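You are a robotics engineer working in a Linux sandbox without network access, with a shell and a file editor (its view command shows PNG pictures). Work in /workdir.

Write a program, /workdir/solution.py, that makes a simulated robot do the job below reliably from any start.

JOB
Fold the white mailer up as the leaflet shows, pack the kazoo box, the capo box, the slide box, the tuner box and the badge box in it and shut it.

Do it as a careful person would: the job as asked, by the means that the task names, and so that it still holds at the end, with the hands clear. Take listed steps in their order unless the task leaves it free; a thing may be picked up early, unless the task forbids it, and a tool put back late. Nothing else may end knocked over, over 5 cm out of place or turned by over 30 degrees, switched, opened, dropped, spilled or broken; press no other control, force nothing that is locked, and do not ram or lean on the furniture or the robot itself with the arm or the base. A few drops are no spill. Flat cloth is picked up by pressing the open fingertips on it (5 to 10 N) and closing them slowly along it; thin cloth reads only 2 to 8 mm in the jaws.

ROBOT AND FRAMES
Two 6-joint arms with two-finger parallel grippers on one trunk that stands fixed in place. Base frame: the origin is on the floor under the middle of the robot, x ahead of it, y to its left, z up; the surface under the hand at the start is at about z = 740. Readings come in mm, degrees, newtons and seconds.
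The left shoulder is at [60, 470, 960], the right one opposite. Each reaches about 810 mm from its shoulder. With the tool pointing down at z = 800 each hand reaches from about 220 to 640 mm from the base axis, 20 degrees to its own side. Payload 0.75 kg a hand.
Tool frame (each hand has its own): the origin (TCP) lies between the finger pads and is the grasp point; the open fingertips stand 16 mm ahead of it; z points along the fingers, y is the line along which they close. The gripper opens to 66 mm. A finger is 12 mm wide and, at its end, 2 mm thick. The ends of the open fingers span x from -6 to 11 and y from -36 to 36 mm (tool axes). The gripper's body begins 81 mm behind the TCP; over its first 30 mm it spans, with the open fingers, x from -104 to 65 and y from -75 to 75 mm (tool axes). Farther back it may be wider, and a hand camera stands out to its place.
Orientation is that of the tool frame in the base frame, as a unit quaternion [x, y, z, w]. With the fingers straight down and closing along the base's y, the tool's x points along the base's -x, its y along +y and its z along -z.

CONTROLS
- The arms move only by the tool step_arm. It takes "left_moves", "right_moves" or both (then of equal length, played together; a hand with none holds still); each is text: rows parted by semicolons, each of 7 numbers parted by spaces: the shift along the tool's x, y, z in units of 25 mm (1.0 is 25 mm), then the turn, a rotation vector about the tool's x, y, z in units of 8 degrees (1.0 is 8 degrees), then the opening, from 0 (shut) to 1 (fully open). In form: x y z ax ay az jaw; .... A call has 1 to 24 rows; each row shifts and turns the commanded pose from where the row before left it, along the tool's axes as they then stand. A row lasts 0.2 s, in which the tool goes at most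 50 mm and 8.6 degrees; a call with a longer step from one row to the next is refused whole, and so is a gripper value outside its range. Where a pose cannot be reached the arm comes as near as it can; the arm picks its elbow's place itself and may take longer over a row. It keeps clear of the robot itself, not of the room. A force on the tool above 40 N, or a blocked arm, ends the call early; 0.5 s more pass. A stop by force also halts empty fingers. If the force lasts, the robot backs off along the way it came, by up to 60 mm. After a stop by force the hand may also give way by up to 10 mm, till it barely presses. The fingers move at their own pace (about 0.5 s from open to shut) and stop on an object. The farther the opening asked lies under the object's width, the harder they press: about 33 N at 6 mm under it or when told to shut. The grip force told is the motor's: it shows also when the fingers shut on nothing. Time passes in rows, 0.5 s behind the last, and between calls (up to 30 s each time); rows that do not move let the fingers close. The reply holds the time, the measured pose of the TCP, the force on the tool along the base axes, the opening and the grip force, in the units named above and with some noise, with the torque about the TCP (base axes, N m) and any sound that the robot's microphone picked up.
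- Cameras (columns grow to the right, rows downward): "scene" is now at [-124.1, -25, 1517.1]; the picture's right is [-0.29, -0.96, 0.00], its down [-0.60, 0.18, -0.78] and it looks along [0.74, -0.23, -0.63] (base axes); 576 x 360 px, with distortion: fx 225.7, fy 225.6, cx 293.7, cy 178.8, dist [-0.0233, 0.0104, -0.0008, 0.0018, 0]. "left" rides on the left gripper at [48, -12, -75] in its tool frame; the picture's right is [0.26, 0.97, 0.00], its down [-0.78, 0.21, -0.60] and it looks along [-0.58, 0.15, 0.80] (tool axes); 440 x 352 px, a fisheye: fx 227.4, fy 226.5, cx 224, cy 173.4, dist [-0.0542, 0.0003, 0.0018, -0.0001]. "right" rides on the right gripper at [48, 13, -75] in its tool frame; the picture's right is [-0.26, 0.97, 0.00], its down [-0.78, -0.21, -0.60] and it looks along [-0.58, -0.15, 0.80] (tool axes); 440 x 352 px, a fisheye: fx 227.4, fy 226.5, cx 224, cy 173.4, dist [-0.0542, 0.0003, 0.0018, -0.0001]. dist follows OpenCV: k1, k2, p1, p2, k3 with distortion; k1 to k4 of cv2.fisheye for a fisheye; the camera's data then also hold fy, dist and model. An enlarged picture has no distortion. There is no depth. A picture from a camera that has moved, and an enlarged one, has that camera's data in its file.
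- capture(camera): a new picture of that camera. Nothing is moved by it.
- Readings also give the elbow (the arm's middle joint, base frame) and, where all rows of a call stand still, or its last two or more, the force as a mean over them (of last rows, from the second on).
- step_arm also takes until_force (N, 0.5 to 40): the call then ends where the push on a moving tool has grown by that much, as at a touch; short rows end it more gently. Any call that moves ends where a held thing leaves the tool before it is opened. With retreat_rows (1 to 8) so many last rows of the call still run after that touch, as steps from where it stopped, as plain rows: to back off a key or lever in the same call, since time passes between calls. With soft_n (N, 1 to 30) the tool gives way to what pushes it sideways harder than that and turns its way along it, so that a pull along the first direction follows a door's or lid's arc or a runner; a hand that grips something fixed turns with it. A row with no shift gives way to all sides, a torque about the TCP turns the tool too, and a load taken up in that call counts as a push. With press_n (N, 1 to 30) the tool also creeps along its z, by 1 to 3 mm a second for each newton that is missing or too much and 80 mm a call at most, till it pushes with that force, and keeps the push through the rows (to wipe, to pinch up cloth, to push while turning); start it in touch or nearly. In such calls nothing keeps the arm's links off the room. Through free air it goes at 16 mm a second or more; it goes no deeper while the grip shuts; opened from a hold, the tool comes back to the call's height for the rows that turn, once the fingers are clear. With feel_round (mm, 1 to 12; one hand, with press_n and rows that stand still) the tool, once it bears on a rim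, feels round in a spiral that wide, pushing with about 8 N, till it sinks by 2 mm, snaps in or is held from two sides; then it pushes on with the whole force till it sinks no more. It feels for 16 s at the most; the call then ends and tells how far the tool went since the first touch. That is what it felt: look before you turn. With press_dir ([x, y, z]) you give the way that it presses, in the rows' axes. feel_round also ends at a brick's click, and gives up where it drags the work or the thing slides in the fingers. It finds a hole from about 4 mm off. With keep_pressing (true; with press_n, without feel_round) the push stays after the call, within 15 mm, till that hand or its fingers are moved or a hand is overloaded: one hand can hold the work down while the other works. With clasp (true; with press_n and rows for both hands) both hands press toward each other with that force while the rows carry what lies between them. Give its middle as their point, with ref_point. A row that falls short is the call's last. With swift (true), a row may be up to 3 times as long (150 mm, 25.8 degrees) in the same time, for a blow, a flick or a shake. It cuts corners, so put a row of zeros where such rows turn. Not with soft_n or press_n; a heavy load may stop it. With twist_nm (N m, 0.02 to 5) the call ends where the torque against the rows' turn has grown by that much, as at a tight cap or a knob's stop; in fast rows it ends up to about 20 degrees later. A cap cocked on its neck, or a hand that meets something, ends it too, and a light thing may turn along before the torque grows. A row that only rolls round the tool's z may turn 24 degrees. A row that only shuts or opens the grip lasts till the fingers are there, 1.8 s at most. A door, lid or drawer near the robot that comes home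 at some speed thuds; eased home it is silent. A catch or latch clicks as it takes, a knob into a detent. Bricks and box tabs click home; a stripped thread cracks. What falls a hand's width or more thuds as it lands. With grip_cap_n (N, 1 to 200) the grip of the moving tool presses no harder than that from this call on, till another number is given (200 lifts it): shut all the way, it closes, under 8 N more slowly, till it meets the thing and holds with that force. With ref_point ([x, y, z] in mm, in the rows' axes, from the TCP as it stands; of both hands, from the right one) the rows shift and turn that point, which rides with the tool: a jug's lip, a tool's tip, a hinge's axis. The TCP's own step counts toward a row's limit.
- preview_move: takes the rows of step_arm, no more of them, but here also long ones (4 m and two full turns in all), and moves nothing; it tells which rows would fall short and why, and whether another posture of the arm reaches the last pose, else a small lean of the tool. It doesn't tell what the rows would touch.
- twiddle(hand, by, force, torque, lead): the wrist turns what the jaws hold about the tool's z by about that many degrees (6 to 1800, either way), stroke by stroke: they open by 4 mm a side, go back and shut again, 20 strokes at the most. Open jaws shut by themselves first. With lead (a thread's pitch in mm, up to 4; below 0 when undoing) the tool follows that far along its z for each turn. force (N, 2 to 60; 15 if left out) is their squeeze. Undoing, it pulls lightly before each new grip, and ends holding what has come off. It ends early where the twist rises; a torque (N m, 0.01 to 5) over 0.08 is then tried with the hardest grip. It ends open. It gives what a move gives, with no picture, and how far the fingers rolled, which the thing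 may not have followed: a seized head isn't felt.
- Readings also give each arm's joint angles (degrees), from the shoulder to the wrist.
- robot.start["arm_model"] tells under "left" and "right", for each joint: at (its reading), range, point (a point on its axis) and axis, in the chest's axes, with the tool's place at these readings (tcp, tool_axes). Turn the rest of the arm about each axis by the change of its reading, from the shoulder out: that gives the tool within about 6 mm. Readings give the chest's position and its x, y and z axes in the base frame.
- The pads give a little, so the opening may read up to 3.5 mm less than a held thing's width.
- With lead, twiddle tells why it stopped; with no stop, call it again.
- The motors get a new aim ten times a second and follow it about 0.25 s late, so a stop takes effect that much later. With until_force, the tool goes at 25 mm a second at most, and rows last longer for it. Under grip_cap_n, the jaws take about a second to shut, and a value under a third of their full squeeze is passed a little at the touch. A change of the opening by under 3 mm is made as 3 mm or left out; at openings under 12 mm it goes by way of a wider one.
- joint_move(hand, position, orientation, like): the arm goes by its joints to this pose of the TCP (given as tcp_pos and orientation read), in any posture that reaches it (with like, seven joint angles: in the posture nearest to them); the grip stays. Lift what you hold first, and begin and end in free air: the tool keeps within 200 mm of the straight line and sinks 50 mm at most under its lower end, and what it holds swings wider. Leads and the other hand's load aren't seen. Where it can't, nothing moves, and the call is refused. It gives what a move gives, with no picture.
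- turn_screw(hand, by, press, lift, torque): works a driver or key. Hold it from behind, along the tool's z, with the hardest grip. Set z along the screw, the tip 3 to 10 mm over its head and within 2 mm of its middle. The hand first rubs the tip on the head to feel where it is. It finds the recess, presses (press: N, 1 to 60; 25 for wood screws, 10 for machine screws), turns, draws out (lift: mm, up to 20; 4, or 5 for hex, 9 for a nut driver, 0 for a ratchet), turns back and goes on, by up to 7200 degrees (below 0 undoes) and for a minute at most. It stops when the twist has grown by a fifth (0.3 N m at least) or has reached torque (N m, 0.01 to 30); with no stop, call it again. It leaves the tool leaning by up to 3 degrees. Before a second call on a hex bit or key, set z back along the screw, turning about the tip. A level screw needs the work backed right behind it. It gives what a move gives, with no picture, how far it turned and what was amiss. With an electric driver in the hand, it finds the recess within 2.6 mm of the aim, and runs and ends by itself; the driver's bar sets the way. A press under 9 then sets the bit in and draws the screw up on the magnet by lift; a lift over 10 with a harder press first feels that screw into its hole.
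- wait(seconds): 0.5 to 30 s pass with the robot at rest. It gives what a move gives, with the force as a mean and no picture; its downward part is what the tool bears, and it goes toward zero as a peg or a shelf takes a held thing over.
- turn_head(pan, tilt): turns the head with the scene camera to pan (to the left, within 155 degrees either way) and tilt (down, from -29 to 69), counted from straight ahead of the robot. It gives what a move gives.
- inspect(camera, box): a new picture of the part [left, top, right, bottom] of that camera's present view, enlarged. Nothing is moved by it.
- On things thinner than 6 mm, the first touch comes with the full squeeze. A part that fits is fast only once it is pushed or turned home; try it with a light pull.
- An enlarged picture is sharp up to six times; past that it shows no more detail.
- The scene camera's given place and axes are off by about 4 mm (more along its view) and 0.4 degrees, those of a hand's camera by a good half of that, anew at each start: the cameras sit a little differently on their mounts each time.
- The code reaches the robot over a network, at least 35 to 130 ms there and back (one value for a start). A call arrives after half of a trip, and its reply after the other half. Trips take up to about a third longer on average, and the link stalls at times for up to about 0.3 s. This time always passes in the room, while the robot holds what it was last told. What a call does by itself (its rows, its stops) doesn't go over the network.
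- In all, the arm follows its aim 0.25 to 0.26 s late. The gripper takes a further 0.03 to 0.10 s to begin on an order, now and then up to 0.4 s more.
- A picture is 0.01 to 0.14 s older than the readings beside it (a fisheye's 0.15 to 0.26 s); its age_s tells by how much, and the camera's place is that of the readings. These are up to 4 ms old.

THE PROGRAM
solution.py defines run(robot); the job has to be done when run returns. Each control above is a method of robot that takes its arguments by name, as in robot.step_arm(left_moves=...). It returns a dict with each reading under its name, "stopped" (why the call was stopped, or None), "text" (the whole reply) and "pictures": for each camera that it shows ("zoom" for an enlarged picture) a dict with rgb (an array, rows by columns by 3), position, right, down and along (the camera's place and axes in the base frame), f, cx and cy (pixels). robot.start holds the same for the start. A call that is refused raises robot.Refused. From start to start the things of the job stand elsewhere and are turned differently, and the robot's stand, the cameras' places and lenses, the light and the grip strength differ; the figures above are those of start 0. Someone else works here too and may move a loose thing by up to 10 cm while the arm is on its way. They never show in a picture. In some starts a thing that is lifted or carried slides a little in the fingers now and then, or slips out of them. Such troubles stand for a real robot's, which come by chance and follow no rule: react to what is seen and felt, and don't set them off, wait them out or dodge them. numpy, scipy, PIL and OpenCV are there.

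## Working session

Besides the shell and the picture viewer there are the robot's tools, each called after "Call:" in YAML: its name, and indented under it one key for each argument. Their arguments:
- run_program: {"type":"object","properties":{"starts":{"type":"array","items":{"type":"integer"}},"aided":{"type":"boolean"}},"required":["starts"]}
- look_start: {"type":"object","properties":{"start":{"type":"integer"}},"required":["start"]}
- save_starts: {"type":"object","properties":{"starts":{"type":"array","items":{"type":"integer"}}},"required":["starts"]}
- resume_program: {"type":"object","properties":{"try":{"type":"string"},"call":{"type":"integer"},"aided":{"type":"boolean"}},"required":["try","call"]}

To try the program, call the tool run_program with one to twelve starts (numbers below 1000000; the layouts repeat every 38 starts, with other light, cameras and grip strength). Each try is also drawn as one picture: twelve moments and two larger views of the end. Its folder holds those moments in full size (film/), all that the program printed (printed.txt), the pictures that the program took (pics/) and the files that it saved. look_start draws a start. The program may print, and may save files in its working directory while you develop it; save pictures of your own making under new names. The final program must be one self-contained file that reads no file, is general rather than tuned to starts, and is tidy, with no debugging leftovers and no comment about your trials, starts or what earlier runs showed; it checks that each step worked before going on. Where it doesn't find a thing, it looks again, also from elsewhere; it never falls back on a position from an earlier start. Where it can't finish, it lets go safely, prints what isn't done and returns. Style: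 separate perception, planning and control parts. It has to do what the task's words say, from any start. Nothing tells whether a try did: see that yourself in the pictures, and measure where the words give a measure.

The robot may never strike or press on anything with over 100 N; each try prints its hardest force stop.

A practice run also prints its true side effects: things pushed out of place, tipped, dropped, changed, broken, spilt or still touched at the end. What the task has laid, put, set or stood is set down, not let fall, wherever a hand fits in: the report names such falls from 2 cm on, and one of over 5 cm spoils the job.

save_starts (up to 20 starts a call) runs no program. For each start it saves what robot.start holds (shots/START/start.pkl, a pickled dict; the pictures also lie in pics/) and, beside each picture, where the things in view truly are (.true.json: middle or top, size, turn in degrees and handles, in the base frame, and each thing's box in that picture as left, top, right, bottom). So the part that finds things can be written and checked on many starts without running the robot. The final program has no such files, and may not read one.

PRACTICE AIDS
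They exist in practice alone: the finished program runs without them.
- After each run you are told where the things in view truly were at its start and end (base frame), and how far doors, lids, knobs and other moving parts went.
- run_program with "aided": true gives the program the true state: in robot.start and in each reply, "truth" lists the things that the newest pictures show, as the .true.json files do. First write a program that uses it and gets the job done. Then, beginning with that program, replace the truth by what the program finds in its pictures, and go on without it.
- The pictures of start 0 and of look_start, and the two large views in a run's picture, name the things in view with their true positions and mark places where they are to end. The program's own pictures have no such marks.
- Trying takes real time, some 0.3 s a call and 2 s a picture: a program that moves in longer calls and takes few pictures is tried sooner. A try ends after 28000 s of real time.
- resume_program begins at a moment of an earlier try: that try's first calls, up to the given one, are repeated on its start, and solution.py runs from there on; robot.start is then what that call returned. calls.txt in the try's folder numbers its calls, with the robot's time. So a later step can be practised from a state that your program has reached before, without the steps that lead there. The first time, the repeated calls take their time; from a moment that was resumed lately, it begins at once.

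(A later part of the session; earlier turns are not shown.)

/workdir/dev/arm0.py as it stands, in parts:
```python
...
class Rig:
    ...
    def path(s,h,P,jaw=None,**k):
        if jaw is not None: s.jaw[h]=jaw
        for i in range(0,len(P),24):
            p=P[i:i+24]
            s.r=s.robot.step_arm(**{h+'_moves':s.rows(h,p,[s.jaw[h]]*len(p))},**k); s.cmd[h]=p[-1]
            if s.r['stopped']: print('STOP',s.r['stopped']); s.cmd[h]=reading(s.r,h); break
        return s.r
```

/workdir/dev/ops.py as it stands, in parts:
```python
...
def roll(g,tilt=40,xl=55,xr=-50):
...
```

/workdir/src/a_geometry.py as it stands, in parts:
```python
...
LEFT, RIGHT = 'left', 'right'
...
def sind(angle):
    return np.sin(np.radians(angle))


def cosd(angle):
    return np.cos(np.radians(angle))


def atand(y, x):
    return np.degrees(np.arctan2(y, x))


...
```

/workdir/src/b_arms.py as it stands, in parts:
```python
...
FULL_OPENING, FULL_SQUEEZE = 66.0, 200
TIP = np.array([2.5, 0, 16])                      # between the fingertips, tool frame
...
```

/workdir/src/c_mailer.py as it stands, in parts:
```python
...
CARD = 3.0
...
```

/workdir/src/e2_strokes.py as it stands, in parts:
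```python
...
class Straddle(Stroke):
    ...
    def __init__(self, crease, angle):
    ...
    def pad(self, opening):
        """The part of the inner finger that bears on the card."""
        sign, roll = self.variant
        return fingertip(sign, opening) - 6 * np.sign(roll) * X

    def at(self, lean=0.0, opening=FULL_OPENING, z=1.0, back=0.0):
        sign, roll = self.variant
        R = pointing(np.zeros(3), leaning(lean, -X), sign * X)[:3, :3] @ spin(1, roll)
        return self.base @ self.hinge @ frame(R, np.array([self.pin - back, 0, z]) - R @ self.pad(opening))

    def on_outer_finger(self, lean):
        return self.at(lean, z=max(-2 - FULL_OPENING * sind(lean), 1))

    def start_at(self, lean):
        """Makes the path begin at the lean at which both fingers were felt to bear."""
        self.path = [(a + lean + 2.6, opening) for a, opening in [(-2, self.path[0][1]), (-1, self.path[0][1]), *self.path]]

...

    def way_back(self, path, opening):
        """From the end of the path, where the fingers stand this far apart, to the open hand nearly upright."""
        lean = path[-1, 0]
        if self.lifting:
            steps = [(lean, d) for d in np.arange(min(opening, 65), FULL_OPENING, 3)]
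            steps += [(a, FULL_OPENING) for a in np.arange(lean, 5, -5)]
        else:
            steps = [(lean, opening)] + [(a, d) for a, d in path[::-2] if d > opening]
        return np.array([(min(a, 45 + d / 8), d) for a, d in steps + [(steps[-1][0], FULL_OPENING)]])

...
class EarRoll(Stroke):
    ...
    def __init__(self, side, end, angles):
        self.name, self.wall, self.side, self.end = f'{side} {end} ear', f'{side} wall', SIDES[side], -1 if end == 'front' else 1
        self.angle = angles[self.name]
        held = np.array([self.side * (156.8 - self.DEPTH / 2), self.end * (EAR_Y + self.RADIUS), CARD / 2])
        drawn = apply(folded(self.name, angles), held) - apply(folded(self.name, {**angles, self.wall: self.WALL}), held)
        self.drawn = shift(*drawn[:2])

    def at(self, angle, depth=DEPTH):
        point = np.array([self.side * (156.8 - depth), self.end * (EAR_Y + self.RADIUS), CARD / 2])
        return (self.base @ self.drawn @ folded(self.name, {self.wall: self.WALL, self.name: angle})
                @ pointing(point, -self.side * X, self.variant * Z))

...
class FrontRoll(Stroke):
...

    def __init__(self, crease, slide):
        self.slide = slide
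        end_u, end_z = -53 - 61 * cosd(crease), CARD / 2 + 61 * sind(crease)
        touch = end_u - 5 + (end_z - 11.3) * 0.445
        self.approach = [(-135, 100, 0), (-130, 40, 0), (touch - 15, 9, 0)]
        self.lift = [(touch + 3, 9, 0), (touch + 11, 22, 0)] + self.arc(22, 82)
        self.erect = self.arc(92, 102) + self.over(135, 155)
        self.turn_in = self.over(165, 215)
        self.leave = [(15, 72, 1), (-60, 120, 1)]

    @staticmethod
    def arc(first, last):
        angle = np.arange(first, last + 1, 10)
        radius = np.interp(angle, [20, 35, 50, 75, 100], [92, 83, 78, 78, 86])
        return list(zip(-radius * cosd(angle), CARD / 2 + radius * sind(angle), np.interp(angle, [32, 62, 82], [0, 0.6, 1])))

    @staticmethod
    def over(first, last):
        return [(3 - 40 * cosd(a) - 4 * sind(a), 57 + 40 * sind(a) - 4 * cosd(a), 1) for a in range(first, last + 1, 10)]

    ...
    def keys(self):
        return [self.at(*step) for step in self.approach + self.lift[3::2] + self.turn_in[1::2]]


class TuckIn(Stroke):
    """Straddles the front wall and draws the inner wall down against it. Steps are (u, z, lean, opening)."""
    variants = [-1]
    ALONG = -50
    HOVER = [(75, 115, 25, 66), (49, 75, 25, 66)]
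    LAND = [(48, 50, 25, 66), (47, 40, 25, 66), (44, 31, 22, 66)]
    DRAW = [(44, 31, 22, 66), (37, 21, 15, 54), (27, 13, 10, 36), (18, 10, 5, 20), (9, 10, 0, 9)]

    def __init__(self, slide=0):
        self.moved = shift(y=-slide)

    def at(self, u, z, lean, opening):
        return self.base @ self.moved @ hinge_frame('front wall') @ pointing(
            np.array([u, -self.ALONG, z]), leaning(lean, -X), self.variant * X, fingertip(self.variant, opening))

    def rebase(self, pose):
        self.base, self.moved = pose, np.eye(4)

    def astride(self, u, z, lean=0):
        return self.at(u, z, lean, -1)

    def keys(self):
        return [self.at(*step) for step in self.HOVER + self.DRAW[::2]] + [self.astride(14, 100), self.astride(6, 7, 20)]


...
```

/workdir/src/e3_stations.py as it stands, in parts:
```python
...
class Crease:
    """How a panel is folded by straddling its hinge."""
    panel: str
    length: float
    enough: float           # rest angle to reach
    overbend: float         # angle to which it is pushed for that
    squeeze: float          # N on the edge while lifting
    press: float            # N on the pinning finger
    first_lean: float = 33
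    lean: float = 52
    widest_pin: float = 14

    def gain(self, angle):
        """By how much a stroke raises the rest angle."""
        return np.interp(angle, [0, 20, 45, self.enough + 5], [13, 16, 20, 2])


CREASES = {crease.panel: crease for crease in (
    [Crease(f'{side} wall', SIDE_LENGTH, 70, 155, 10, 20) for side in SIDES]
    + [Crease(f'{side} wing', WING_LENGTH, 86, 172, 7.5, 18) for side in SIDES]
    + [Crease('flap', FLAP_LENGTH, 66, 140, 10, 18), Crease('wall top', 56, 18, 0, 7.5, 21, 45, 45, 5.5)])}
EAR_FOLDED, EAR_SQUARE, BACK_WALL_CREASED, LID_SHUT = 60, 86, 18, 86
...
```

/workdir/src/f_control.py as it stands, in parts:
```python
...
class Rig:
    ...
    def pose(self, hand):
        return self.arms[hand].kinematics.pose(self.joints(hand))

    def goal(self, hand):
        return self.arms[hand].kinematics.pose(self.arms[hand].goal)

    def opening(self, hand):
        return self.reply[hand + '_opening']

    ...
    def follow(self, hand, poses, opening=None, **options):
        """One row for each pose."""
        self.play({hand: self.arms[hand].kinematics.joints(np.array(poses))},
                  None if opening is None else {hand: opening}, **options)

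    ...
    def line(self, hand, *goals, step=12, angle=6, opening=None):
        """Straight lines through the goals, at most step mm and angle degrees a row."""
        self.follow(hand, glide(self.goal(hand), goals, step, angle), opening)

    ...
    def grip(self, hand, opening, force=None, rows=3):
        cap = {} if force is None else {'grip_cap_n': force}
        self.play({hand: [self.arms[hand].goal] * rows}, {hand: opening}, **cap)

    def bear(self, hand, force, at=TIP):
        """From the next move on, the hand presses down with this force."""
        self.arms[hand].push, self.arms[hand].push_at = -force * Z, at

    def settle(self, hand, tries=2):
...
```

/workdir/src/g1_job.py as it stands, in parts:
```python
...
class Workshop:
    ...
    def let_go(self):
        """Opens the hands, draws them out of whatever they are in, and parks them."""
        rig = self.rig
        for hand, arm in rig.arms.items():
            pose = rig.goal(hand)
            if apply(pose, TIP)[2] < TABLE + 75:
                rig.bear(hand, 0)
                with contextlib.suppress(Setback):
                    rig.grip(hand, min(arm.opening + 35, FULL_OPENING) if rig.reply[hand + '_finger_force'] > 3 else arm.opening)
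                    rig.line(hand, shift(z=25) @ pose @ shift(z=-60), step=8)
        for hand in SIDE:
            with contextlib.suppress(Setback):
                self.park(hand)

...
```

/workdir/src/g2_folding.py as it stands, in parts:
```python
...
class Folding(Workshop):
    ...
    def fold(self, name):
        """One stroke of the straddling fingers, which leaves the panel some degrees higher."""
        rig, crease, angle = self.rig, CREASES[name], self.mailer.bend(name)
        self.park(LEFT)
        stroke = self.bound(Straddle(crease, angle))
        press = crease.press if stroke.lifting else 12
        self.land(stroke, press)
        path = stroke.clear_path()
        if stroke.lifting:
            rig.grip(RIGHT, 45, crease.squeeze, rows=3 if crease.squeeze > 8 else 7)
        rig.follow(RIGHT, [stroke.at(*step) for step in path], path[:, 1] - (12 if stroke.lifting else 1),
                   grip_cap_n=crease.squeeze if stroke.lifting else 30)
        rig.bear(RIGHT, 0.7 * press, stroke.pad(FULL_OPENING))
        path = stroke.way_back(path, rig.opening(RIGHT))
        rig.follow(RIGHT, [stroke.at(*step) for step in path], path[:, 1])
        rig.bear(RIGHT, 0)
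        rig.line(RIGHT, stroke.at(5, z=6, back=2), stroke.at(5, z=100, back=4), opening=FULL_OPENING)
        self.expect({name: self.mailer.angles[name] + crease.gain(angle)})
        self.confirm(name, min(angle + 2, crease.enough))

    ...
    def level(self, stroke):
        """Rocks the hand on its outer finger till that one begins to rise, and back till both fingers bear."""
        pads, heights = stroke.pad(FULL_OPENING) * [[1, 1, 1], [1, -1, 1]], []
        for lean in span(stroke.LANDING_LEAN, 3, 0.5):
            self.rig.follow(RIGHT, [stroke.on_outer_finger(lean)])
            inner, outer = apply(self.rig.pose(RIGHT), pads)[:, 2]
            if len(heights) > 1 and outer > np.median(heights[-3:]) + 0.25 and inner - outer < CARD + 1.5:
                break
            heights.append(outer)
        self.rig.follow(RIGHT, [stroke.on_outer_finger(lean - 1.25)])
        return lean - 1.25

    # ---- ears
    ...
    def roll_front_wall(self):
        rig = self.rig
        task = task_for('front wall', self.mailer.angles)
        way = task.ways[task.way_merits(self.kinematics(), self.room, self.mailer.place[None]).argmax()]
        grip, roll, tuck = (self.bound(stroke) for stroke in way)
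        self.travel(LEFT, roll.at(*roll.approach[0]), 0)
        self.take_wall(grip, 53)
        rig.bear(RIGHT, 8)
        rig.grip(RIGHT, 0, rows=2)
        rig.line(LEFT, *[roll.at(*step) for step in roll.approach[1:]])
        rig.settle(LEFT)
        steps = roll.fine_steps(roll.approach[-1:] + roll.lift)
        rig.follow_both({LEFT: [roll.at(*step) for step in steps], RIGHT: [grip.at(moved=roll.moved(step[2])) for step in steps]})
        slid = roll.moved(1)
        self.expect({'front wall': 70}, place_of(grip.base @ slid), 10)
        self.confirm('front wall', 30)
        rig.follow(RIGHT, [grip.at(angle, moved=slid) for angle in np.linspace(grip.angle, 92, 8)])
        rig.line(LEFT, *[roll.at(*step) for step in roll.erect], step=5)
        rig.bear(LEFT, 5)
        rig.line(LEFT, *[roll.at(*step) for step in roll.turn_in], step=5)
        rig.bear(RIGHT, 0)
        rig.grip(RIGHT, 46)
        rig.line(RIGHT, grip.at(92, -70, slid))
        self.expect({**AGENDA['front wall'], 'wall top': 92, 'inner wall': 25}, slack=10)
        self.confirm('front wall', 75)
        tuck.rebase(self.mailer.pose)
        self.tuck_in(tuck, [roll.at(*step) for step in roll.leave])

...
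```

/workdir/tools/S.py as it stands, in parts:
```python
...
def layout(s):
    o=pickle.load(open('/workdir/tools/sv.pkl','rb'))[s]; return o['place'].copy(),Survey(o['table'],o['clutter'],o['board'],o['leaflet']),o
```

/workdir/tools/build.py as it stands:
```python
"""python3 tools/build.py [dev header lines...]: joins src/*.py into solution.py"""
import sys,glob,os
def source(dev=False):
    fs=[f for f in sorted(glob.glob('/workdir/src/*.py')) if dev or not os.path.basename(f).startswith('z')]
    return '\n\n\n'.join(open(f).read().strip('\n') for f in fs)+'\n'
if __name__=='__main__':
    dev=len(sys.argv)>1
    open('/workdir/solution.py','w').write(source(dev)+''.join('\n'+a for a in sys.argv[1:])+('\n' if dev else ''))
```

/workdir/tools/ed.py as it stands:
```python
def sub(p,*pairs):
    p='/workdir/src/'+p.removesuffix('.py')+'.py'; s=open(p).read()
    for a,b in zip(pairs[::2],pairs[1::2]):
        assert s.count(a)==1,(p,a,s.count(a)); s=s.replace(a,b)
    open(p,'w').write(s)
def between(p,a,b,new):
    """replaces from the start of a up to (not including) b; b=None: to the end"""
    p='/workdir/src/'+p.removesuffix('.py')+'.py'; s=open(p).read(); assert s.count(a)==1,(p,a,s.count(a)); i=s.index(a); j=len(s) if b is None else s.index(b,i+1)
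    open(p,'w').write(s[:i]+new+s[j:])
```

```bash
cd /workdir; grep -v "lean -[3-6]" runs/067_start7/notes.txt | head -90
```

```text
fold far wall @107 t=193
  look 110 (371,-309,150.0)  
    137 lean -2.8 in [9.4 3.2] out [-55.9   0.1] d 64.4 g 0 F [-1. -1. 18.] 0 tilt 0
    139 lean -2.6 in [9.5 3.2] out [-55.9   0.3] d 64.4 g 0 F [-1. -1. 18.] 0 tilt 0
    141 lean -1.9 in [9.6 2.9] out [-57.3   0.7] d 66.0 g 0 F [-6. -3. 18.] -0 tilt 0
    143 lean -2.9 in [8.5 3.6] out [-57.3   0.3] d 64.8 g 0 F [ 9.  8. 22.] -0 tilt 0
  level -3.25
    145 lean -2.7 in [-3.1  2.8] out [-54.4   0.4] d 50.4 g 10 F [ 2.  4. 18.] 0 tilt 0
    147 lean 7.2 in [0.2 3.1] out [-50.8   9.5] d 50.4 g 2 F [-10.  -6.  14.] 0 tilt 0
    149 lean 18.8 in [0.2 3.3] out [-45.   18.7] d 46.8 g 0 F [-11.  -5.  11.] 0 tilt 0
    151 lean 30.7 in [2.3 3.5] out [-38.5  27.6] d 46.4 g 0 F [-9. -6.  9.] 0 tilt 0
    153 lean 32.0 in [3.5 3.3] out [-37.1  28.6] d 46.8 g 0 F [-8. -4. 10.] 0 tilt 0
    155 lean 32.8 in [5.  3.2] out [-49.3  38.2] d 63.6 g 0 F [-1.  2. 13.] 0 tilt 0
    157 lean 7.9 in [5.5 2.9] out [-59.3  12. ] d 64.4 g 0 F [ 2.  5. 14.] 0 tilt 0
  look 160 (365,-305,149.6)  
SETBACK the far wall stands at 0 degrees only
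let_go @161 t=238
  look 163 (365,-305,149.6)  
fold far wall @164 t=241
  look 167 (365,-305,149.6)  
  level -5.25
    196 lean 5.4 in [-4.4  3. ] out [-53.2   7.6] d 48.0 g 0 F [-10.  -6.  14.] 0 tilt 0
    198 lean 17.2 in [-2.1  3.5] out [-48.2  17.8] d 47.2 g 0 F [-10.  -6.  11.] 0 tilt 0
    200 lean 28.8 in [1.6 3.7] out [-40.7  26.9] d 47.2 g 0 F [-9. -5.  7.] 0 tilt 0
    202 lean 30.3 in [2.1 3.9] out [-39.9  28.4] d 47.6 g 0 F [-8. -5.  8.] 0 tilt 0
    204 lean 30.6 in [4.4 3.8] out [-51.3  36.6] d 63.6 g 0 F [-2.  4.  8.] 0 tilt 0
    206 lean 5.9 in [5.3 3.2] out [-60.1   9.9] d 64.8 g 0 F [ 3.  6. 15.] 0 tilt 0
  look 209 (355,-302,150.2)  
SETBACK the far wall stands at 0 degrees only
let_go @210 t=276
  look 212 (355,-302,150.3)  
fold far wall @213 t=278
  look 216 (355,-302,150.2)  
    243 lean -2.8 in [8.7 3.2] out [-56.6   0. ] d 64.4 g 0 F [ 0. -1. 17.] 0 tilt 0
    245 lean -2.2 in [8.7 2.9] out [-56.7   0.4] d 64.4 g 0 F [-3. -3. 18.] 0 tilt 0
    247 lean -1.9 in [8.7 2.7] out [-57.9   0.5] d 65.6 g 0 F [-6. -3. 15.] 0 tilt 0
    249 lean -2.5 in [7.7 3.2] out [-58.    0.2] d 64.8 g 0 F [ 9.  7. 20.] 0 tilt 0
  level -3.25
    251 lean -2.6 in [0.3 2.9] out [-55.4   0.3] d 54.8 g 9 F [ 4.  5. 19.] 0 tilt 0
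    253 lean 7.4 in [1.3 3.2] out [-53.7  10.3] d 54.4 g 8 F [-12.  -5.  12.] 0 tilt 0
    255 lean 18.9 in [1.8 3.3] out [-43.8  18.9] d 47.2 g 0 F [-8. -5. 11.] 0 tilt 0
    257 lean 30.4 in [4.2 3.8] out [-37.4  28.2] d 47.2 g 0 F [-7. -4.  8.] 0 tilt 0
    259 lean 31.8 in [4.6 3.7] out [-36.4  29.1] d 47.2 g 0 F [-6. -3. 12.] 0 tilt 0
    261 lean 32.6 in [5.4 3.7] out [-49.   38.5] d 63.6 g 0 F [ 1.  1. 10.] 0 tilt 0
    263 lean 7.9 in [5.8 3.2] out [-59.4  12.2] d 64.8 g 0 F [ 4.  8. 15.] 0 tilt 0
  look 266 (352,-301,149.8) fw=3 
fold far wall @267 t=320
    294 lean -2.8 in [8.9 3.3] out [-56.    0.1] d 64.0 g 0 F [-0. -2. 17.] 0 tilt 0
    296 lean -2.3 in [9.  2.7] out [-56.    0.2] d 64.0 g 0 F [-2. -3. 19.] 0 tilt 0
    298 lean -2.3 in [9.  2.7] out [-56.    0.2] d 64.0 g 0 F [-1. -2. 19.] 0 tilt 0
    300 lean -1.5 in [8.9 2.6] out [-57.7   0.9] d 65.6 g 0 F [-5. -5. 17.] 0 tilt 0
    302 lean -2.4 in [7.5 2.8] out [-57.9   0.1] d 64.4 g 0 F [ 8.  7. 22.] 0 tilt 0
  level -2.75
    304 lean -2.5 in [2.6 2.8] out [-55.6   0.3] d 57.2 g 9 F [ 3.  3. 25.] 0 tilt 0
    306 lean 7.8 in [2.7 3.3] out [-54.5  11.1] d 56.8 g 10 F [-11.  -8.  13.] 0 tilt 0
    308 lean 19.5 in [4.  3.3] out [-49.7  22.3] d 56.0 g 9 F [-11.  -8.  13.] 0 tilt 0
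    310 lean 31.1 in [4.2 3.8] out [-39.8  30.4] d 50.4 g 6 F [-8. -4. 13.] 0 tilt 0
    312 lean 32.9 in [4.4 3.7] out [-38.8  31.6] d 50.4 g 6 F [-3. -0. 21.] 0 tilt 0
    314 lean 28.3 in [4.7 3.6] out [-52.1  34.2] d 63.6 g 0 F [-1.  3. 12.] 0 tilt 0
    316 lean 8.4 in [4.6 2.8] out [-60.5  12.4] d 64.8 g 0 F [ 5.  7. 19.] 0 tilt 0
  look 319 (348,-298,149.0) fw=14 
fold far wall @320 t=362
    323 lean 0.0 in [ 9.8 22.9] out [-56.8  22.9] d 65.6 g 0 F [-2. -2.  3.] 0 tilt 0
    325 lean -0.2 in [10.5 22.5] out [-56.1  22.3] d 65.6 g 0 F [-4. -2. -5.] 0 tilt 0
    327 lean -0.2 in [11.5 22.9] out [-55.1  22.6] d 65.6 g 0 F [-3. -3. -5.] 0 tilt 0
    329 lean -0.0 in [10.9  3. ] out [-56.1   3. ] d 66.0 g 1 F [ 2.  2. 13.] 0 tilt 0
    331 lean 0.2 in [10.7  2.6] out [-56.3   2.7] d 66.0 g 1 F [-1. -2. 30.] 0 tilt 0
    333 lean -0.2 in [10.3  2.6] out [-50.7   2.3] d 60.0 g 9 F [ 1.  0. 30.] 0 tilt 0
    335 lean 10.8 in [10.4  3. ] out [-48.7  14.2] d 59.2 g 9 F [-4. -4. 18.] 0 tilt 0
    337 lean 22.5 in [4.2 3.4] out [-41.8  22.4] d 48.8 g 5 F [-4. -5. 13.] 0 tilt 0
    339 lean 34.6 in [4.6 3.7] out [-36.4  32. ] d 48.8 g 8 F [-5. -3. 18.] 0 tilt 0
    341 lean 46.5 in [4.9 4.3] out [-28.8  39.9] d 48.0 g 9 F [-7. -2. 20.] 0 tilt 0
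    343 lean 51.1 in [5.  4.4] out [-25.5  42.2] d 47.6 g 8 F [-5. -3. 22.] 0 tilt 0
    345 lean 51.3 in [7.1 4. ] out [-32.6  53.5] d 62.4 g 0 F [ 2.  4. 14.] 0 tilt 0
    347 lean 11.7 in [6.6 3.1] out [-57.8  16.4] d 64.8 g 0 F [ 4.  6. 16.] 0 tilt 0
    349 lean 6.5 in [6.7 3. ] out [-59.1  10.4] d 65.2 g 0 F [ 4.  5. 16.] 0 tilt 0
  look 352 (343,-297,148.9) fw=32 
fold far wall @353 t=396
    356 lean -0.1 in [12.4 38.6] out [-54.2  38.5] d 65.6 g 0 F [-2. -1.  4.] 0 tilt 0
    358 lean -0.2 in [13.8 37. ] out [-52.8  36.8] d 65.6 g 0 F [-6. -5. -4.] 0 tilt 0
    360 lean -0.1 in [14.6 38.1] out [-52.  38.] d 65.6 g 0 F [-6. -4. -5.] 0 tilt 0
    362 lean -0.3 in [15.1  7.3] out [-51.5   7. ] d 65.6 g 0 F [ 0. -0.  3.] 0 tilt 0
    364 lean -0.3 in [15.2  2.9] out [-51.8   2.6] d 66.0 g 0 F [ 2.  4. 13.] 0 tilt 0
    366 lean -0.1 in [14.9  2.6] out [-52.1   2.5] d 66.0 g 1 F [-0.  0. 31.] 0 tilt 0
STOP call 367 stopped in row 1 (right hand): the force on the tool passed its limit at 45 N (the readings are from after the
    368 lean -0.8 in [14.9  2.8] out [-42.5   2. ] d 56.4 g 2 F [4. 2. 7.] 0 tilt 0
SETBACK stopped in row 1 (right hand): the force on the tool passed its limit at 45 N (the reading
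let_go @369 t=408
  look 373 (337,-294,149.7)  
let_go @374 t=415
```

```bash
cd /workdir/tools; cat > /tmp/e1.py <<'EOF'
import sys; sys.path.insert(0,'/workdir/tools')
from ed import *
sub('g2_folding', '''        self.rig.follow(RIGHT, [stroke.on_outer_finger(lean - 1.25)])
        return lean - 1.25
''', '''        return lean
''', '"""Rocks the hand on its outer finger till that one begins to rise, and back till both fingers bear."""', '"""Rocks the hand on its outer finger till the inner one bears and the outer one begins to rise."""',
'''        press = crease.press if stroke.lifting else 12
''', '''        press = 21 if stroke.flat else 15 if stroke.lifting else 12
''', '''        if stroke.lifting:
            rig.grip(RIGHT, 45, crease.squeeze, rows=3 if crease.squeeze > 8 else 7)
''', '''        if stroke.lifting:
            rig.bear(RIGHT, press, stroke.pad(FULL_OPENING - 5), 0.35 * press * stroke.inward())
            rig.grip(RIGHT, 45, crease.squeeze, rows=3 if crease.squeeze > 8 else 7)
''')
sub('e2_strokes', "self.path = [(a + lean + 2.6, opening) for a, opening in [(-2, self.path[0][1]), (-1, self.path[0][1]), *self.path]]", "self.path = [(a + lean + 1.5, opening) for a, opening in self.path]",
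'''    def on_outer_finger(self, lean):''', '''    def inward(self):
        return (self.base @ self.hinge)[:3, 0]

    def on_outer_finger(self, lean):''')
sub('f_control', '''    def bear(self, hand, force, at=TIP):
        """From the next move on, the hand presses down with this force."""
        self.arms[hand].push, self.arms[hand].push_at = -force * Z, at
''', '''    def bear(self, hand, force, at=TIP, sideways=0):
        """From the next move on, the hand presses down with this force."""
        self.arms[hand].push, self.arms[hand].push_at = sideways - force * Z, at
''')
sub('e3_stations', "    press: float            # N on the pinning finger\n", "", "155, 10, 20)", "155, 11)", "172, 7.5, 18)", "172, 7.5)", "140, 10, 18)", "140, 10)", "0, 7.5, 21, 45", "0, 7.5, 45")
EOF
python3 /tmp/e1.py; cd ..; python3 tools/build.py "resumed('063_start7',107)" "trace('fold',None,24)" "only(12)"
```

```text
(no output)
```

Call:
resume_program:
  try: "063_start7"
  call: 107
  aided: true

```text
start 7: the program ran to its end; ended at 526 s after 196 calls; force stops 0; side effects: none; picture: runs/068_start7/film.png
truly, at the start (base frame, mm): white mailer middle [377.0, -321.0, 741.0], turned 150.0 degrees; kazoo box middle [286.0, 54.0, 760.0], turned 101.0 degrees; white mailer inside top [376.0, -322.0, 743.0], turned 150.0 degrees; capo box middle [358.0, 64.0, 759.0], turned 94.0 degrees; slide box middle [430.0, 74.0, 761.0], turned 103.0 degrees; tuner box middle [513.0, 42.0, 760.0], turned 95.0 degrees; badge box middle [500.0, 129.0, 758.0], turned 102.0 degrees; order board middle [403.0, 70.0, 744.0], turned 98.0 degrees; white mailer right front ear middle [320.0, -153.0, 741.0], turned to -0.0 degrees (shut 90.0, open 0.0); white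 mailer front wall middle [436.0, -218.0, 741.0], turned to -0.0 degrees (shut 90.0, open 0.0); white mailer right side middle [262.0, -254.0, 741.0], turned to 0.0 degrees (shut 90.0, open 0.0); white mailer wall top middle [451.0, -192.0, 741.0], turned to -0.0 degrees (shut 90.0, open 0.0); white mailer inner wall middle [465.0, -167.0, 741.0], turned to -0.0 degrees (shut 90.0, open 0.0); white mailer right back ear middle [203.0, -356.0, 741.0], turned to 0.0 degrees (shut 90.0, open 0.0); white mailer back wall middle [318.0, -423.0, 741.0], turned to -0.0 degrees (shut 90.0, open 0.0); orange cloth middle [657.0, 144.0, 757.0], its own corners [[632.0, 241.0, 741.0], [666.0, 168.0, 741.0], [744.0, 56.0, 741.0], [571.0, 135.0, 741.0]], 29% lying open
truly, at the end (base frame, mm): white mailer middle [475.0, -348.0, 741.0], turned 155.0 degrees; kazoo box middle [286.0, 54.0, 760.0], turned 101.0 degrees; white mailer inside top [474.0, -349.0, 743.0], turned 155.0 degrees; capo box middle [358.0, 64.0, 759.0], turned 94.0 degrees; slide box middle [430.0, 74.0, 761.0], turned 103.0 degrees; tuner box middle [513.0, 42.0, 760.0], turned 95.0 degrees; badge box middle [500.0, 129.0, 758.0], turned 102.0 degrees; white mailer right lid wing middle [264.0, -509.0, 742.0], turned to 0.1 degrees (shut 90.0, open 0.0); white mailer right back ear middle [323.0, -407.0, 767.0], turned to 0.1 degrees (shut 90.0, open 0.0); white mailer lid middle [377.0, -557.0, 741.0], turned to 0.0 degrees (shut 90.0, open 0.0); white mailer lid flap middle [331.0, -656.0, 742.0], turned to 0.0 degrees (shut 90.0, open 0.0); white mailer back wall middle [424.0, -455.0, 741.0], turned to -0.0 degrees (shut 90.0, open 0.0); white mailer left back ear middle [511.0, -474.0, 774.0], turned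 to 69.4 degrees (shut 90.0, open 0.0); white mailer left lid wing middle [486.0, -613.0, 742.0], turned to 0.2 degrees (shut 90.0, open 0.0); white mailer right side middle [373.0, -300.0, 768.0], turned to 77.5 degrees (shut 90.0, open 0.0); white mailer left side middle [577.0, -396.0, 767.0], turned to 75.4 degrees (shut 90.0, open 0.0)
truly, parts that move: white mailer right front ear turns from 90 (shut) to 0 (open) degrees: -0 at the start, -9.4 to 117.8 on the way, 75.8 at the end; white mailer front wall turns from 90 (shut) to 0 (open) degrees: -0 at the start, -0 to 0.4 on the way, 0.3 at the end; white mailer right side turns from 90 (shut) to 0 (open) degrees: 0 at the start, 0 to 139.7 on the way, 77.5 at the end; white mailer wall top turns from 90 (shut) to 0 (open) degrees: -0 at the start, -0 to -0 on the way, 0 at the end; white mailer inner wall turns from 90 (shut) to 0 (open) degrees: -0 at the start, -0 to -0 on the way, 0 at the end; white mailer right back ear turns from 90 (shut) to 0 (open) degrees: 0 at the start, -9.5 to 0.4 on the way, 0.1 at the end; white mailer back wall turns from 90 (shut) to 0 (open) degrees: -0 at the start, -0.2 to 1 on the way, -0 at the end; white mailer lid turns from 90 (shut) to 0 (open) degrees: -0 at the start, -0.1 to -0 on the way, 0 at the end
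Stopping: too many attempts. Not done: far front ear, near front ear, near back ear, wall top, front wall, latch, far wing, near wing, flap, back wall, lid.
```

```bash
cd /workdir; grep -v "lean -[2-6].*g 0\|lean -\?0\..* g [01] " runs/068_start7/notes.txt | head -120
```

```text
fold far wall @107 t=193
  look 109 (371,-309,150.0)  
    126 lean -1.4 in [9.5 2.9] out [-57.5   1.3] d 66.0 g 0 F [-6. -3. 16.] 
  level -1.5
    127 lean -1.5 in [9.3 3.3] out [-51.7   1.8] d 60.0 g 9 F [-8. -1. 14.] 
    128 lean 32.2 in [11.2  3.7] out [-28.9  29. ] d 46.4 g 0 F [-3. -1. 14.] 
    129 lean 8.0 in [11.1  3.2] out [-55.3  12.5] d 66.0 g 0 F [ 7.  5. 16.] 
  look 131 (370,-308,149.6) fw=5 
fold far wall @132 t=226
  level -2.0
    149 lean -2.0 in [10.5  2.9] out [-51.3   0.7] d 60.8 g 9 F [-9. -3. 16.] 
    150 lean 31.7 in [9.3 4.1] out [-33.8  30.7] d 49.6 g 9 F [-7. -2. 14.] 
    151 lean 7.4 in [10.5  2.8] out [-55.6  11.4] d 65.6 g 1 F [ 9.  7. 18.] 
  look 153 (363,-303,149.5) fw=14 
fold far wall @154 t=254
    161 lean -0.4 in [10.1  2.7] out [-50.1   2.3] d 59.2 g 10 F [-5. -3. 26.] 
    162 lean 33.8 in [8.8 3.7] out [-32.6  31.4] d 48.8 g 6 F [-8.  0. 18.] 
    163 lean 50.3 in [9.2 4.6] out [-21.8  42. ] d 47.6 g 10 F [-8. -1. 20.] 
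    164 lean 6.3 in [9.2 3.1] out [-57.4  10.4] d 66.0 g 0 F [ 7.  7. 16.] 
  look 166 (356,-299,149.5) fw=29 
fold far wall @167 t=278
    174 lean -0.7 in [13.7  2.7] out [-42.1   2. ] d 54.8 g 7 F [-4. -2. 24.] 
    175 lean 33.6 in [13.9  3.6] out [-19.6  25.9] d 39.2 g 0 F [-4. -2. 17.] 
    176 lean 49.8 in [14.4  4.4] out [-7.7 30.5] d 33.2 g 0 F [-6. -6. 13.] 
    177 lean 6.3 in [12.8  3. ] out [-53.8  10.4] d 66.0 g 0 F [ 7.  9. 16.] 
  look 179 (356,-299,149.5) fw=55 
fold far wall @180 t=303
    188 lean 44.2 in [29.6  4.1] out [ 8.8 24.3] d 28.0 g 0 F [-5. -4. 13.] 
    189 lean 43.3 in [29.4  4.4] out [17. 16.] d 16.0 g 6 F [-3.  4. 10.] 
  look 192 (346,-294,150.2) fw=75 
move_mailer [ 425. -345.  172.] @193 t=329
  look 205 (426,-345,172.0)  
fold near wall @206 t=348
  look 208 (426,-345,172.2)  
    225 lean -1.6 in [8.7 2.7] out [-57.8   0.7] d 65.6 g 0 F [-7. -6. 26.] 
  level -1.5
    226 lean -1.6 in [8.8 2.7] out [-53.8   0.8] d 61.6 g 10 F [-10.  -3.  24.] 
    227 lean 32.6 in [11.2  3.6] out [-37.6  34.6] d 56.8 g 8 F [-14.  -3.  23.] 
    228 lean 7.9 in [10.6  2.7] out [-54.6  11.6] d 64.8 g 0 F [ 4.  2. 16.] 
  look 230 (431,-345,172.2) nw=15 
fold near wall @231 t=379
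    239 lean -0.4 in [8.4 2.4] out [-53.4   2. ] d 60.8 g 10 F [-3. -2. 19.] 
    240 lean 34.0 in [8.4 3.2] out [-32.5  30.8] d 48.4 g 10 F [-12.  -4.  17.] 
    241 lean 50.4 in [9.7 3.7] out [-21.3  41.1] d 47.6 g 10 F [-15.  -4.  20.] 
    242 lean 5.4 in [12.   2.4] out [-53.9   8.7] d 65.2 g 0 F [ 7.  2. 10.] 
  look 244 (443,-346,172.5) nw=31 
fold near wall @245 t=410
    252 lean -0.7 in [11.7  2.5] out [-43.7   1.8] d 54.4 g 7 F [ 1.  0. 14.] 
    253 lean 33.8 in [12.   3.3] out [-19.4  24.3] d 36.8 g 0 F [-12.  -3.  12.] 
    254 lean 50.2 in [14.7  3.6] out [-5.9 28.3] d 31.2 g 0 F [-11.  -3.  12.] 
    255 lean 6.1 in [14.4  2.7] out [-51.    9.6] d 64.8 g 0 F [ 5.  1. 12.] 
  look 257 (445,-346,172.4) nw=57 
fold near wall @258 t=436
    266 lean 45.5 in [32.1  3.4] out [11.7 24. ] d 28.0 g 0 F [-12.  -4.  15.] 
    267 lean 44.5 in [32.3  3.8] out [18.4 17.4] d 18.4 g 6 F [ 4.  0. 13.] 
  look 270 (454,-347,171.4) nw=77 
fold_ear far back ear @271 t=461
  look 274 (454,-347,171.1)  
  look 286 (482,-330,160.1) fbe=69 
fold_ear near front ear @287 t=495
  look 289 (482,-330,160.2)  
  look 301 (469,-336,154.9) nfe=76 
let_go @302 t=522
end 303 cpu 8
```

```bash
cd /workdir/tools; cat > /tmp/e1.py <<'EOF'
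import sys; sys.path.insert(0,'/workdir/tools')
from ed import *
between('e2_strokes', "    def __init__(self, crease, slide):", "    @staticmethod\n    def arc", '''    def __init__(self, curl, slide):
        self.slide = slide
        if curl > 55:       # rolled before and sprung back: the front wall only has to be held upright
            self.approach = [(-135, 100, 0), (-115, 40, 0), (-80, 30, 0)]
            self.lift = [(-60, 32, 0.3), (-45, 34, 0.6), (-30, 37, 0.9), (-20, 40, 1)]
            self.erect, self.turn_in, self.leave = [(-4, 42, 1)], [], [(-30, 50, 1), (-60, 120, 1)]
            return
        end_u, end_z = -53 - 61 * cosd(curl), CARD / 2 + 61 * sind(curl)
        touch = min(end_u - 5 + (end_z - 11.3) * 0.445, -100)
        self.approach = [(-135, 100, 0), (-130, 40, 0), (touch - 15, 9, 0)]
        self.lift = [(touch + 3, 9, 0), (touch + 11, 22, 0)] + self.arc(22, 82)
        self.erect, self.turn_in = self.arc(92, 102) + self.over(135, 155), self.over(165, 215)
        self.leave = [(15, 72, 1), (-60, 120, 1)]

''')
sub('e2_strokes', "self.approach + self.lift[3::2] + self.turn_in[1::2]]", "self.approach + self.lift[3::2] + (self.turn_in[1::2] or self.erect)]",
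 "HOVER = [(75, 115, 25, 66), (49, 75, 25, 66)]", "HOVER = [(65, 125, 25, 66), (42, 90, 25, 66)]",
 '''    def way_back(self, path, opening):
        """From the end of the path, where the fingers stand this far apart, to the open hand nearly upright."""
        lean = path[-1, 0]
''', '''    def way_back(self, path, pose, opening):
        """From where the hand has got to on the path, to the open hand nearly upright."""
        lean = atand(-self.inward() @ pose[:3, 2], -pose[2, 2])
''')
sub('g2_folding', '''        rig.follow(RIGHT, [stroke.at(*step) for step in path], path[:, 1] - (12 if stroke.lifting else 1),
                   grip_cap_n=crease.squeeze if stroke.lifting else 30)
''', '''        with contextlib.suppress(Setback):
            rig.follow(RIGHT, [stroke.at(*step) for step in path], path[:, 1] - (12 if stroke.lifting else 1),
                       grip_cap_n=crease.squeeze if stroke.lifting else 30)
''', "stroke.way_back(path, rig.opening(RIGHT))", "stroke.way_back(path, rig.goal(RIGHT), rig.opening(RIGHT))",
'''        rig.bear(LEFT, 5)
        rig.line(LEFT, *[roll.at(*step) for step in roll.turn_in], step=5)
''', '''        if roll.turn_in:
            rig.bear(LEFT, 5)
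            rig.line(LEFT, *[roll.at(*step) for step in roll.turn_in], step=5)
''')
sub('e3_stations', "155, 11)", "155, 12.5)", "140, 10)", "140, 11)")
sub('g1_job', '''                rig.bear(hand, 0)
                with contextlib.suppress(Setback):
                    rig.grip(hand, min(arm.opening + 35, FULL_OPENING) if rig.reply[hand + '_finger_force'] > 3 else arm.opening)
''', '''                with contextlib.suppress(Setback):
                    rig.bear(hand, 0)
                    rig.grip(hand, FULL_OPENING if rig.opening(hand) > 1 else 0, rows=4)
''')
EOF
python3 /tmp/e1.py; cd ..; python3 tools/build.py "resumed('063_start24',513)" "trace('tuck_in','front wall',24,['front wall','wall top','inner wall'])" "only(30)"
```

```text
(no output)
```

Call:
resume_program:
  try: "063_start24"
  call: 513
  aided: true

```text
start 24: the program ran to its end; ended at 2071 s after 690 calls; force stops 3, the hardest at 43 N; side effects: none; picture: runs/069_start24/film.png
truly, at the start (base frame, mm): white mailer middle [394.0, -132.0, 741.0], turned -165.0 degrees; kazoo box middle [549.0, 202.0, 760.0], turned -100.0 degrees; white mailer inside top [395.0, -134.0, 743.0], turned -165.0 degrees; capo box middle [478.0, 219.0, 759.0], turned -107.0 degrees; slide box middle [407.0, 236.0, 761.0], turned -98.0 degrees; tuner box middle [342.0, 297.0, 760.0], turned -106.0 degrees; badge box middle [322.0, 211.0, 758.0], turned -99.0 degrees; white mailer front wall middle [364.0, -18.0, 741.0], turned to -0.0 degrees (shut 90.0, open 0.0); order board middle [434.0, 230.0, 744.0], turned -103.0 degrees; white mailer wall top middle [357.0, 11.0, 741.0], turned to -0.0 degrees (shut 90.0, open 0.0); white mailer inner wall middle [349.0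, 39.0, 741.0], turned to -0.0 degrees (shut 90.0, open 0.0); white mailer right front ear middle [236.0, -52.0, 741.0], turned to -0.0 degrees (shut 90.0, open 0.0); white mailer right side middle [265.0, -166.0, 741.0], turned to 0.0 degrees (shut 90.0, open 0.0); white mailer left front ear middle [493.0, 15.0, 741.0], turned to -0.0 degrees (shut 90.0, open 0.0); white mailer left side middle [523.0, -99.0, 741.0], turned to 0.0 degrees (shut 90.0, open 0.0); white mailer back wall middle [424.0, -247.0, 741.0], turned to -0.0 degrees (shut 90.0, open 0.0)
truly, at the end (base frame, mm): white mailer middle [433.0, -179.0, 741.0], turned 171.0 degrees; kazoo box middle [549.0, 203.0, 760.0], turned -100.0 degrees; white mailer inside top [433.0, -180.0, 743.0], turned 171.0 degrees; capo box middle [478.0, 219.0, 759.0], turned -107.0 degrees; slide box middle [407.0, 236.0, 761.0], turned -98.0 degrees; tuner box middle [342.0, 297.0, 760.0], turned -106.0 degrees; badge box middle [322.0, 211.0, 758.0], turned -99.0 degrees; white mailer lid flap middle [398.0, -402.0, 917.0], turned to 57.9 degrees (shut 90.0, open 0.0); white mailer right lid wing middle [304.0, -334.0, 838.0], turned to 85.8 degrees (shut 90.0, open 0.0); white mailer lid middle [403.0, -366.0, 824.0], turned to 47.8 degrees (shut 90.0, open 0.0); white mailer left lid wing middle [506.0, -367.0, 838.0], turned to 91.6 degrees (shut 90.0, open 0.0); white mailer right back ear middle [343.0, -255.0, 768.0], turned to 87.7 degrees (shut 90.0, open 0.0); white mailer back wall middle [415.0, -295.0, 746.0], turned to 10.2 degrees (shut 90.0, open 0.0); white mailer left back ear middle [496.0, -279.0, 769.0], turned to 88.6 degrees (shut 90.0, open 0.0)
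truly, parts that move: white mailer front wall turns from 90 (shut) to 0 (open) degrees: -0 at the start, -0.2 to 90.6 on the way, 89.5 at the end; white mailer wall top turns from 90 (shut) to 0 (open) degrees: -0 at the start, -0.1 to 80.6 on the way, 80.6 at the end; white mailer inner wall turns from 90 (shut) to 0 (open) degrees: -0 at the start, -1 to 109.9 on the way, 98.5 at the end; white mailer right front ear turns from 90 (shut) to 0 (open) degrees: -0 at the start, -16.4 to 122.2 on the way, 89.6 at the end; white mailer right side turns from 90 (shut) to 0 (open) degrees: 0 at the start, 0 to 142.8 on the way, 89 at the end; white mailer left front ear turns from 90 (shut) to 0 (open) degrees: -0 at the start, -40.6 to 143.5 on the way, 89.6 at the end; white mailer left side turns from 90 (shut) to 0 (open) degrees: 0 at the start, 0 to 151.5 on the way, 88.7 at the end; white mailer back wall turns from 90 (shut) to 0 (open) degrees: -0 at the start, -2.2 to 91.5 on the way, 10.2 at the end
far wing: the near wing stands at 0 degrees only
STOP call 920 stopped in row 6 (right hand): the arm was blocked (hand on something outside); the commanded pose is now the 
lid: stopped in row 6 (right hand): the arm was blocked (hand on something outside); the comman
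lid: the lid stands at -2 degrees only
lid: the lid stands at 52 degrees only
STOP call 1028 stopped in row 2 (right hand): the force on the tool passed its limit at 43 N (the readings are from after the
lid: stopped in row 2 (right hand): the force on the tool passed its limit at 43 N (the reading
STOP call 1047 stopped in row 11 (right hand): the force on the tool passed its limit at 43 N (the readings are from after th
lid: stopped in row 11 (right hand): the force on the tool passed its limit at 43 N (the readin
back wall: the back wall stands at 10 degrees only
back wall: the back wall stands at 10 degrees only
back wall: the back wall stands at 10 degrees only
back wall: the back wall stands at 10 degrees only
Stopping: too many attempts. Not done: back wall, lid.
```

```bash
cd /workdir; cat runs/069_start24/notes.txt | head -130
```

```text
roll_front_wall @513 t=894
  look 528 (408,-207,187.7) FW=56 wt=50 iw=9 nw=75 nfe=78 nbe=66 fw=82 ffe=81 fbe=79 
  look 535 (412,-186,187.7) FW=86 wt=75 iw=43 nw=88 nfe=89 nbe=55 fw=88 ffe=89 
tuck_in @536 t=941
    542 lean 22.4 in [42.9 33. ] out [-19.2  58.6] d 66.1 g 0 F [  7. -11.   4.] 86 78 45 tilt 0
    544 lean 22.3 in [42.1 32.6] out [-19.9  58.1] d 66.1 g 0 F [ 6. -8.  4.] 86 79 44 tilt 0
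    546 lean 0.6 in [ 7.  21.3] out [-6.5 21.4] d 12.5 g 17 F [ 10. -14.  14.] 89 71 102 tilt 0
    548 lean 0.6 in [ 4.4 20.8] out [-4.7 20.9] d 8.1 g 33 F [ 4. -4. 14.] 90 70 110 tilt 0
    550 lean 0.0 in [26.9 11.7] out [-4.3 11.8] d 30.2 g 0 F [-10.  13.  -4.] 90 70 109 tilt 0
    552 lean 0.0 in [27.  11.7] out [-4.2 11.8] d 30.2 g 0 F [-8. 11. -4.] 90 70 109 tilt 0
    554 lean -0.2 in [29.5  2.4] out [-1.7  2.3] d 30.2 g 1 F [ 2. -6. 14.] 90 70 109 tilt 0
    556 lean 0.2 in [24.7 11.6] out [-6.5 11.7] d 30.2 g 2 F [ 1. -0. -4.] 88 66 91 tilt 1
    558 lean 0.5 in [12.  12.1] out [ 2.6 12.2] d 8.4 g 16 F [-4.  6.  1.] 90 70 110 tilt 1
    560 lean 0.1 in [12.6  9.1] out [3.2 9.1] d 8.4 g 16 F [ 5. -5.  8.] 90 71 109 tilt 0
    562 lean 5.0 in [12.6  8.4] out [2.6 9.3] d 9.0 g 17 F [-5. 10.  6.] 90 76 104 tilt 0
    564 lean 9.3 in [12.5  7.8] out [1.2 9.6] d 10.4 g 34 F [-7.  9.  7.] 90 79 101 tilt 0
heard 565 click, click
    566 lean 14.5 in [12.6  7.1] out [-2.4 11. ] d 14.5 g 33 F [-8.  9.  8.] 90 80 100 tilt 0
    568 lean -0.0 in [26.7  2.7] out [-3.9  2.7] d 29.6 g 0 F [  7. -10.   3.] 90 79 100 tilt 0
    570 lean 0.0 in [51.8  2.8] out [-14.7   2.9] d 65.5 g 0 F [-9. 11. -2.] 90 79 100 tilt 0
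    572 lean -0.0 in [52.7  2.9] out [-13.8   2.9] d 65.5 g 0 F [-7. 10. -3.] 90 79 100 tilt 0
  look 576 (415,-196,187.2) FW=90 wt=79 iw=100 
fold near wing @577 t=990
  look 579 (415,-196,187.2)  
  level -2.0
  look 600 (417,-196,187.7)  
SETBACK the near wing stands at 0 degrees only
let_go @601 t=1021
  look 603 (417,-196,187.8)  
fold near wing @604 t=1026
  look 606 (417,-196,187.7)  
  level -1.5
  look 628 (417,-196,187.6) nwg=18 
fold near wing @629 t=1058
  look 641 (427,-195,188.3) nwg=35 
fold near wing @642 t=1083
  look 655 (428,-196,188.2) nwg=59 
fold near wing @656 t=1110
  look 668 (440,-188,192.9) nwg=70 
fold near wing @669 t=1136
  look 681 (441,-187,193.2) nwg=87 
fold far wing @682 t=1161
  look 684 (441,-187,193.3)  
  level -2.5
  look 704 (435,-188,193.2) fwg=19 
fold far wing @705 t=1190
  look 717 (423,-189,192.3) fwg=31 
fold far wing @718 t=1216
  look 730 (412,-190,191.1) fwg=43 
fold far wing @731 t=1241
  look 744 (402,-189,187.4) fwg=69 
fold far wing @745 t=1273
  look 757 (396,-191,185.4) fwg=82 
fold far wing @758 t=1298
  look 770 (394,-192,184.8) fwg=93 
fold flap @771 t=1321
  look 773 (394,-192,184.8)  
  level -4.0
  look 790 (397,-184,183.9) fl=3 
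fold flap @791 t=1348
  level -2.5
  look 811 (398,-182,183.6) fl=18 
fold flap @812 t=1374
  look 824 (396,-171,183.1) fl=32 
fold flap @825 t=1399
  look 837 (396,-161,182.8) fl=44 
fold flap @838 t=1423
  look 850 (397,-152,182.8) fl=73 
raise_back_wall @851 t=1447
  look 855 (397,-152,182.8)  
  look 863 (399,-154,182.0)   tilt 1
lift_lid @877 t=1496
  look 898 (405,-147,181.7) bw=30 fl=67 nbe=88 fbe=89 
close_lid @900 t=1543
  look 904 (405,-147,181.7)  
STOP call 920 stopped in row 6 (right hand): the arm was blocked (hand on something outside); the commanded pose is now the 
SETBACK stopped in row 6 (right hand): the arm was blocked (hand on something outside); the comman
let_go @921 t=1582
  look 927 (371,7,202.0) bw=61 
close_lid @928 t=1597
  look 932 (371,7,202.1)  
  look 948 (368,5,204.3) bw=31 fl=125 
SETBACK the lid stands at -2 degrees only
let_go @951 t=1632
  look 958 (368,5,204.0) fl=74 
move_mailer [ 365. -105.  184.] @959 t=1650
  look 961 (368,5,204.4)  
  look 971 (365,-106,184.5) bw=30 
close_lid @972 t=1668
  look 976 (365,-106,184.5)  
  look 993 (372,-99,190.8) bw=91 l=66 nbe=103 fbe=115 
tuck_flap @994 t=1706
  look 1010 (378,-107,192.9) bw=52 l=52 fl=42 nbe=88 fbe=89 
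SETBACK the lid stands at 52 degrees only
let_go @1012 t=1741
  look 1013 (378,-107,192.9)  
close_lid @1014 t=1741
  look 1017 (378,-107,193.0)  
STOP call 1028 stopped in row 2 (right hand): the force on the tool passed its limit at 43 N (the readings are from after the
SETBACK stopped in row 2 (right hand): the force on the tool passed its limit at 43 N (the reading
let_go @1029 t=1768
  look 1034 (384,-102,196.5) bw=62 
close_lid @1035 t=1781
  look 1038 (384,-102,196.9)  
STOP call 1047 stopped in row 11 (right hand): the force on the tool passed its limit at 43 N (the readings are from after th
SETBACK stopped in row 11 (right hand): the force on the tool passed its limit at 43 N (the readin
let_go @1048 t=1806
  look 1054 (380,-105,195.5) bw=2 fl=58 
move_mailer [ 410. -180.  178.] @1055 t=1821
  look 1058 (380,-105,195.4) bw=10 
  look 1070 (408,-178,177.9)  
raise_back_wall @1071 t=1844
  look 1076 (408,-178,177.9)  
  look 1084 (410,-177,178.0)  
lift_lid @1085 t=1868
  look 1103 (412,-175,176.1)  
SETBACK the back wall stands at 10 degrees only
let_go @1104 t=1907
  look 1105 (412,-175,176.1)  
raise_back_wall @1106 t=1907
  look 1109 (412,-175,176.0)  
  look 1117 (416,-176,176.0)  
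lift_lid @1118 t=1922
  look 1136 (420,-174,174.2)  
SETBACK the back wall stands at 10 degrees only
let_go @1137 t=1962
  look 1138 (420,-174,174.2)  
raise_back_wall @1139 t=1962
  look 1142 (420,-174,174.3)  
  look 1150 (424,-175,174.1)  
```

```bash
cd /workdir; cat tools/sh.py; sed -n '905,927p' runs/069_start24/calls.txt | cut -c1-60 | tr '\n' ';'; ls runs/069_start24/pics | grep png | sed -n '1,400p' | tr '\n' ' ' | cut -c1-100; cd tools; python3 sh.py 069_start24 904 905 927 928 948 993 994 1010 1011
```

```text
"""sh.py RUN call call ...: montage of the pictures taken at (or first after) these calls"""
from S import *
D=glob.glob(f'/workdir/runs/{sys.argv[1]}*')[0]+'/'; m=picmap(D); ims=[]
for c in sys.argv[2:]:
    k=min(k for k in m if k>=int(c)); im=cv2.resize(cv2.imread(m[k]),(576,360)); cv2.putText(im,str(k),(5,20),0,.6,(0,255,255),2); ims.append(im)
n=2 if len(ims)<=4 else 3
while len(ims)%n: ims.append(ims[0]*0)
im=np.vstack([np.hstack(ims[i:i+n]) for i in range(0,len(ims),n)])
cv2.imwrite('/workdir/view/a.png',im if n==2 else cv2.resize(im,None,fx=.85,fy=.85,interpolation=cv2.INTER_AREA))
905 1554.9 s inspect;906 1557.5 s step_arm;907 1558.2 s step_arm;908 1559.0 s step_arm;909 1560.4 s step_arm;910 1564.0 s step_arm;911 1564.8 s step_arm;912 1565.6 s step_arm;913 1570.9 s step_arm;914 1572.3 s step_arm;915 1573.1 s step_arm;916 1576.0 s step_arm;917 1577.0 s step_arm;918 1578.8 s step_arm;919 1579.5 s step_arm;920 1581.2 s step_arm;921 1582.0 s joint_move;922 1583.4 s step_arm;923 1585.9 s step_arm;924 1590.5 s step_arm;925 1595.9 s step_arm;926 1597.3 s step_arm;927 1597.3 s inspect;1013_zoom.png 1014_zoom.png 1015_zoom.png 1016_zoom.png 1023_zoom.png 1024_zoom.png 1026_zoom.png 10
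```

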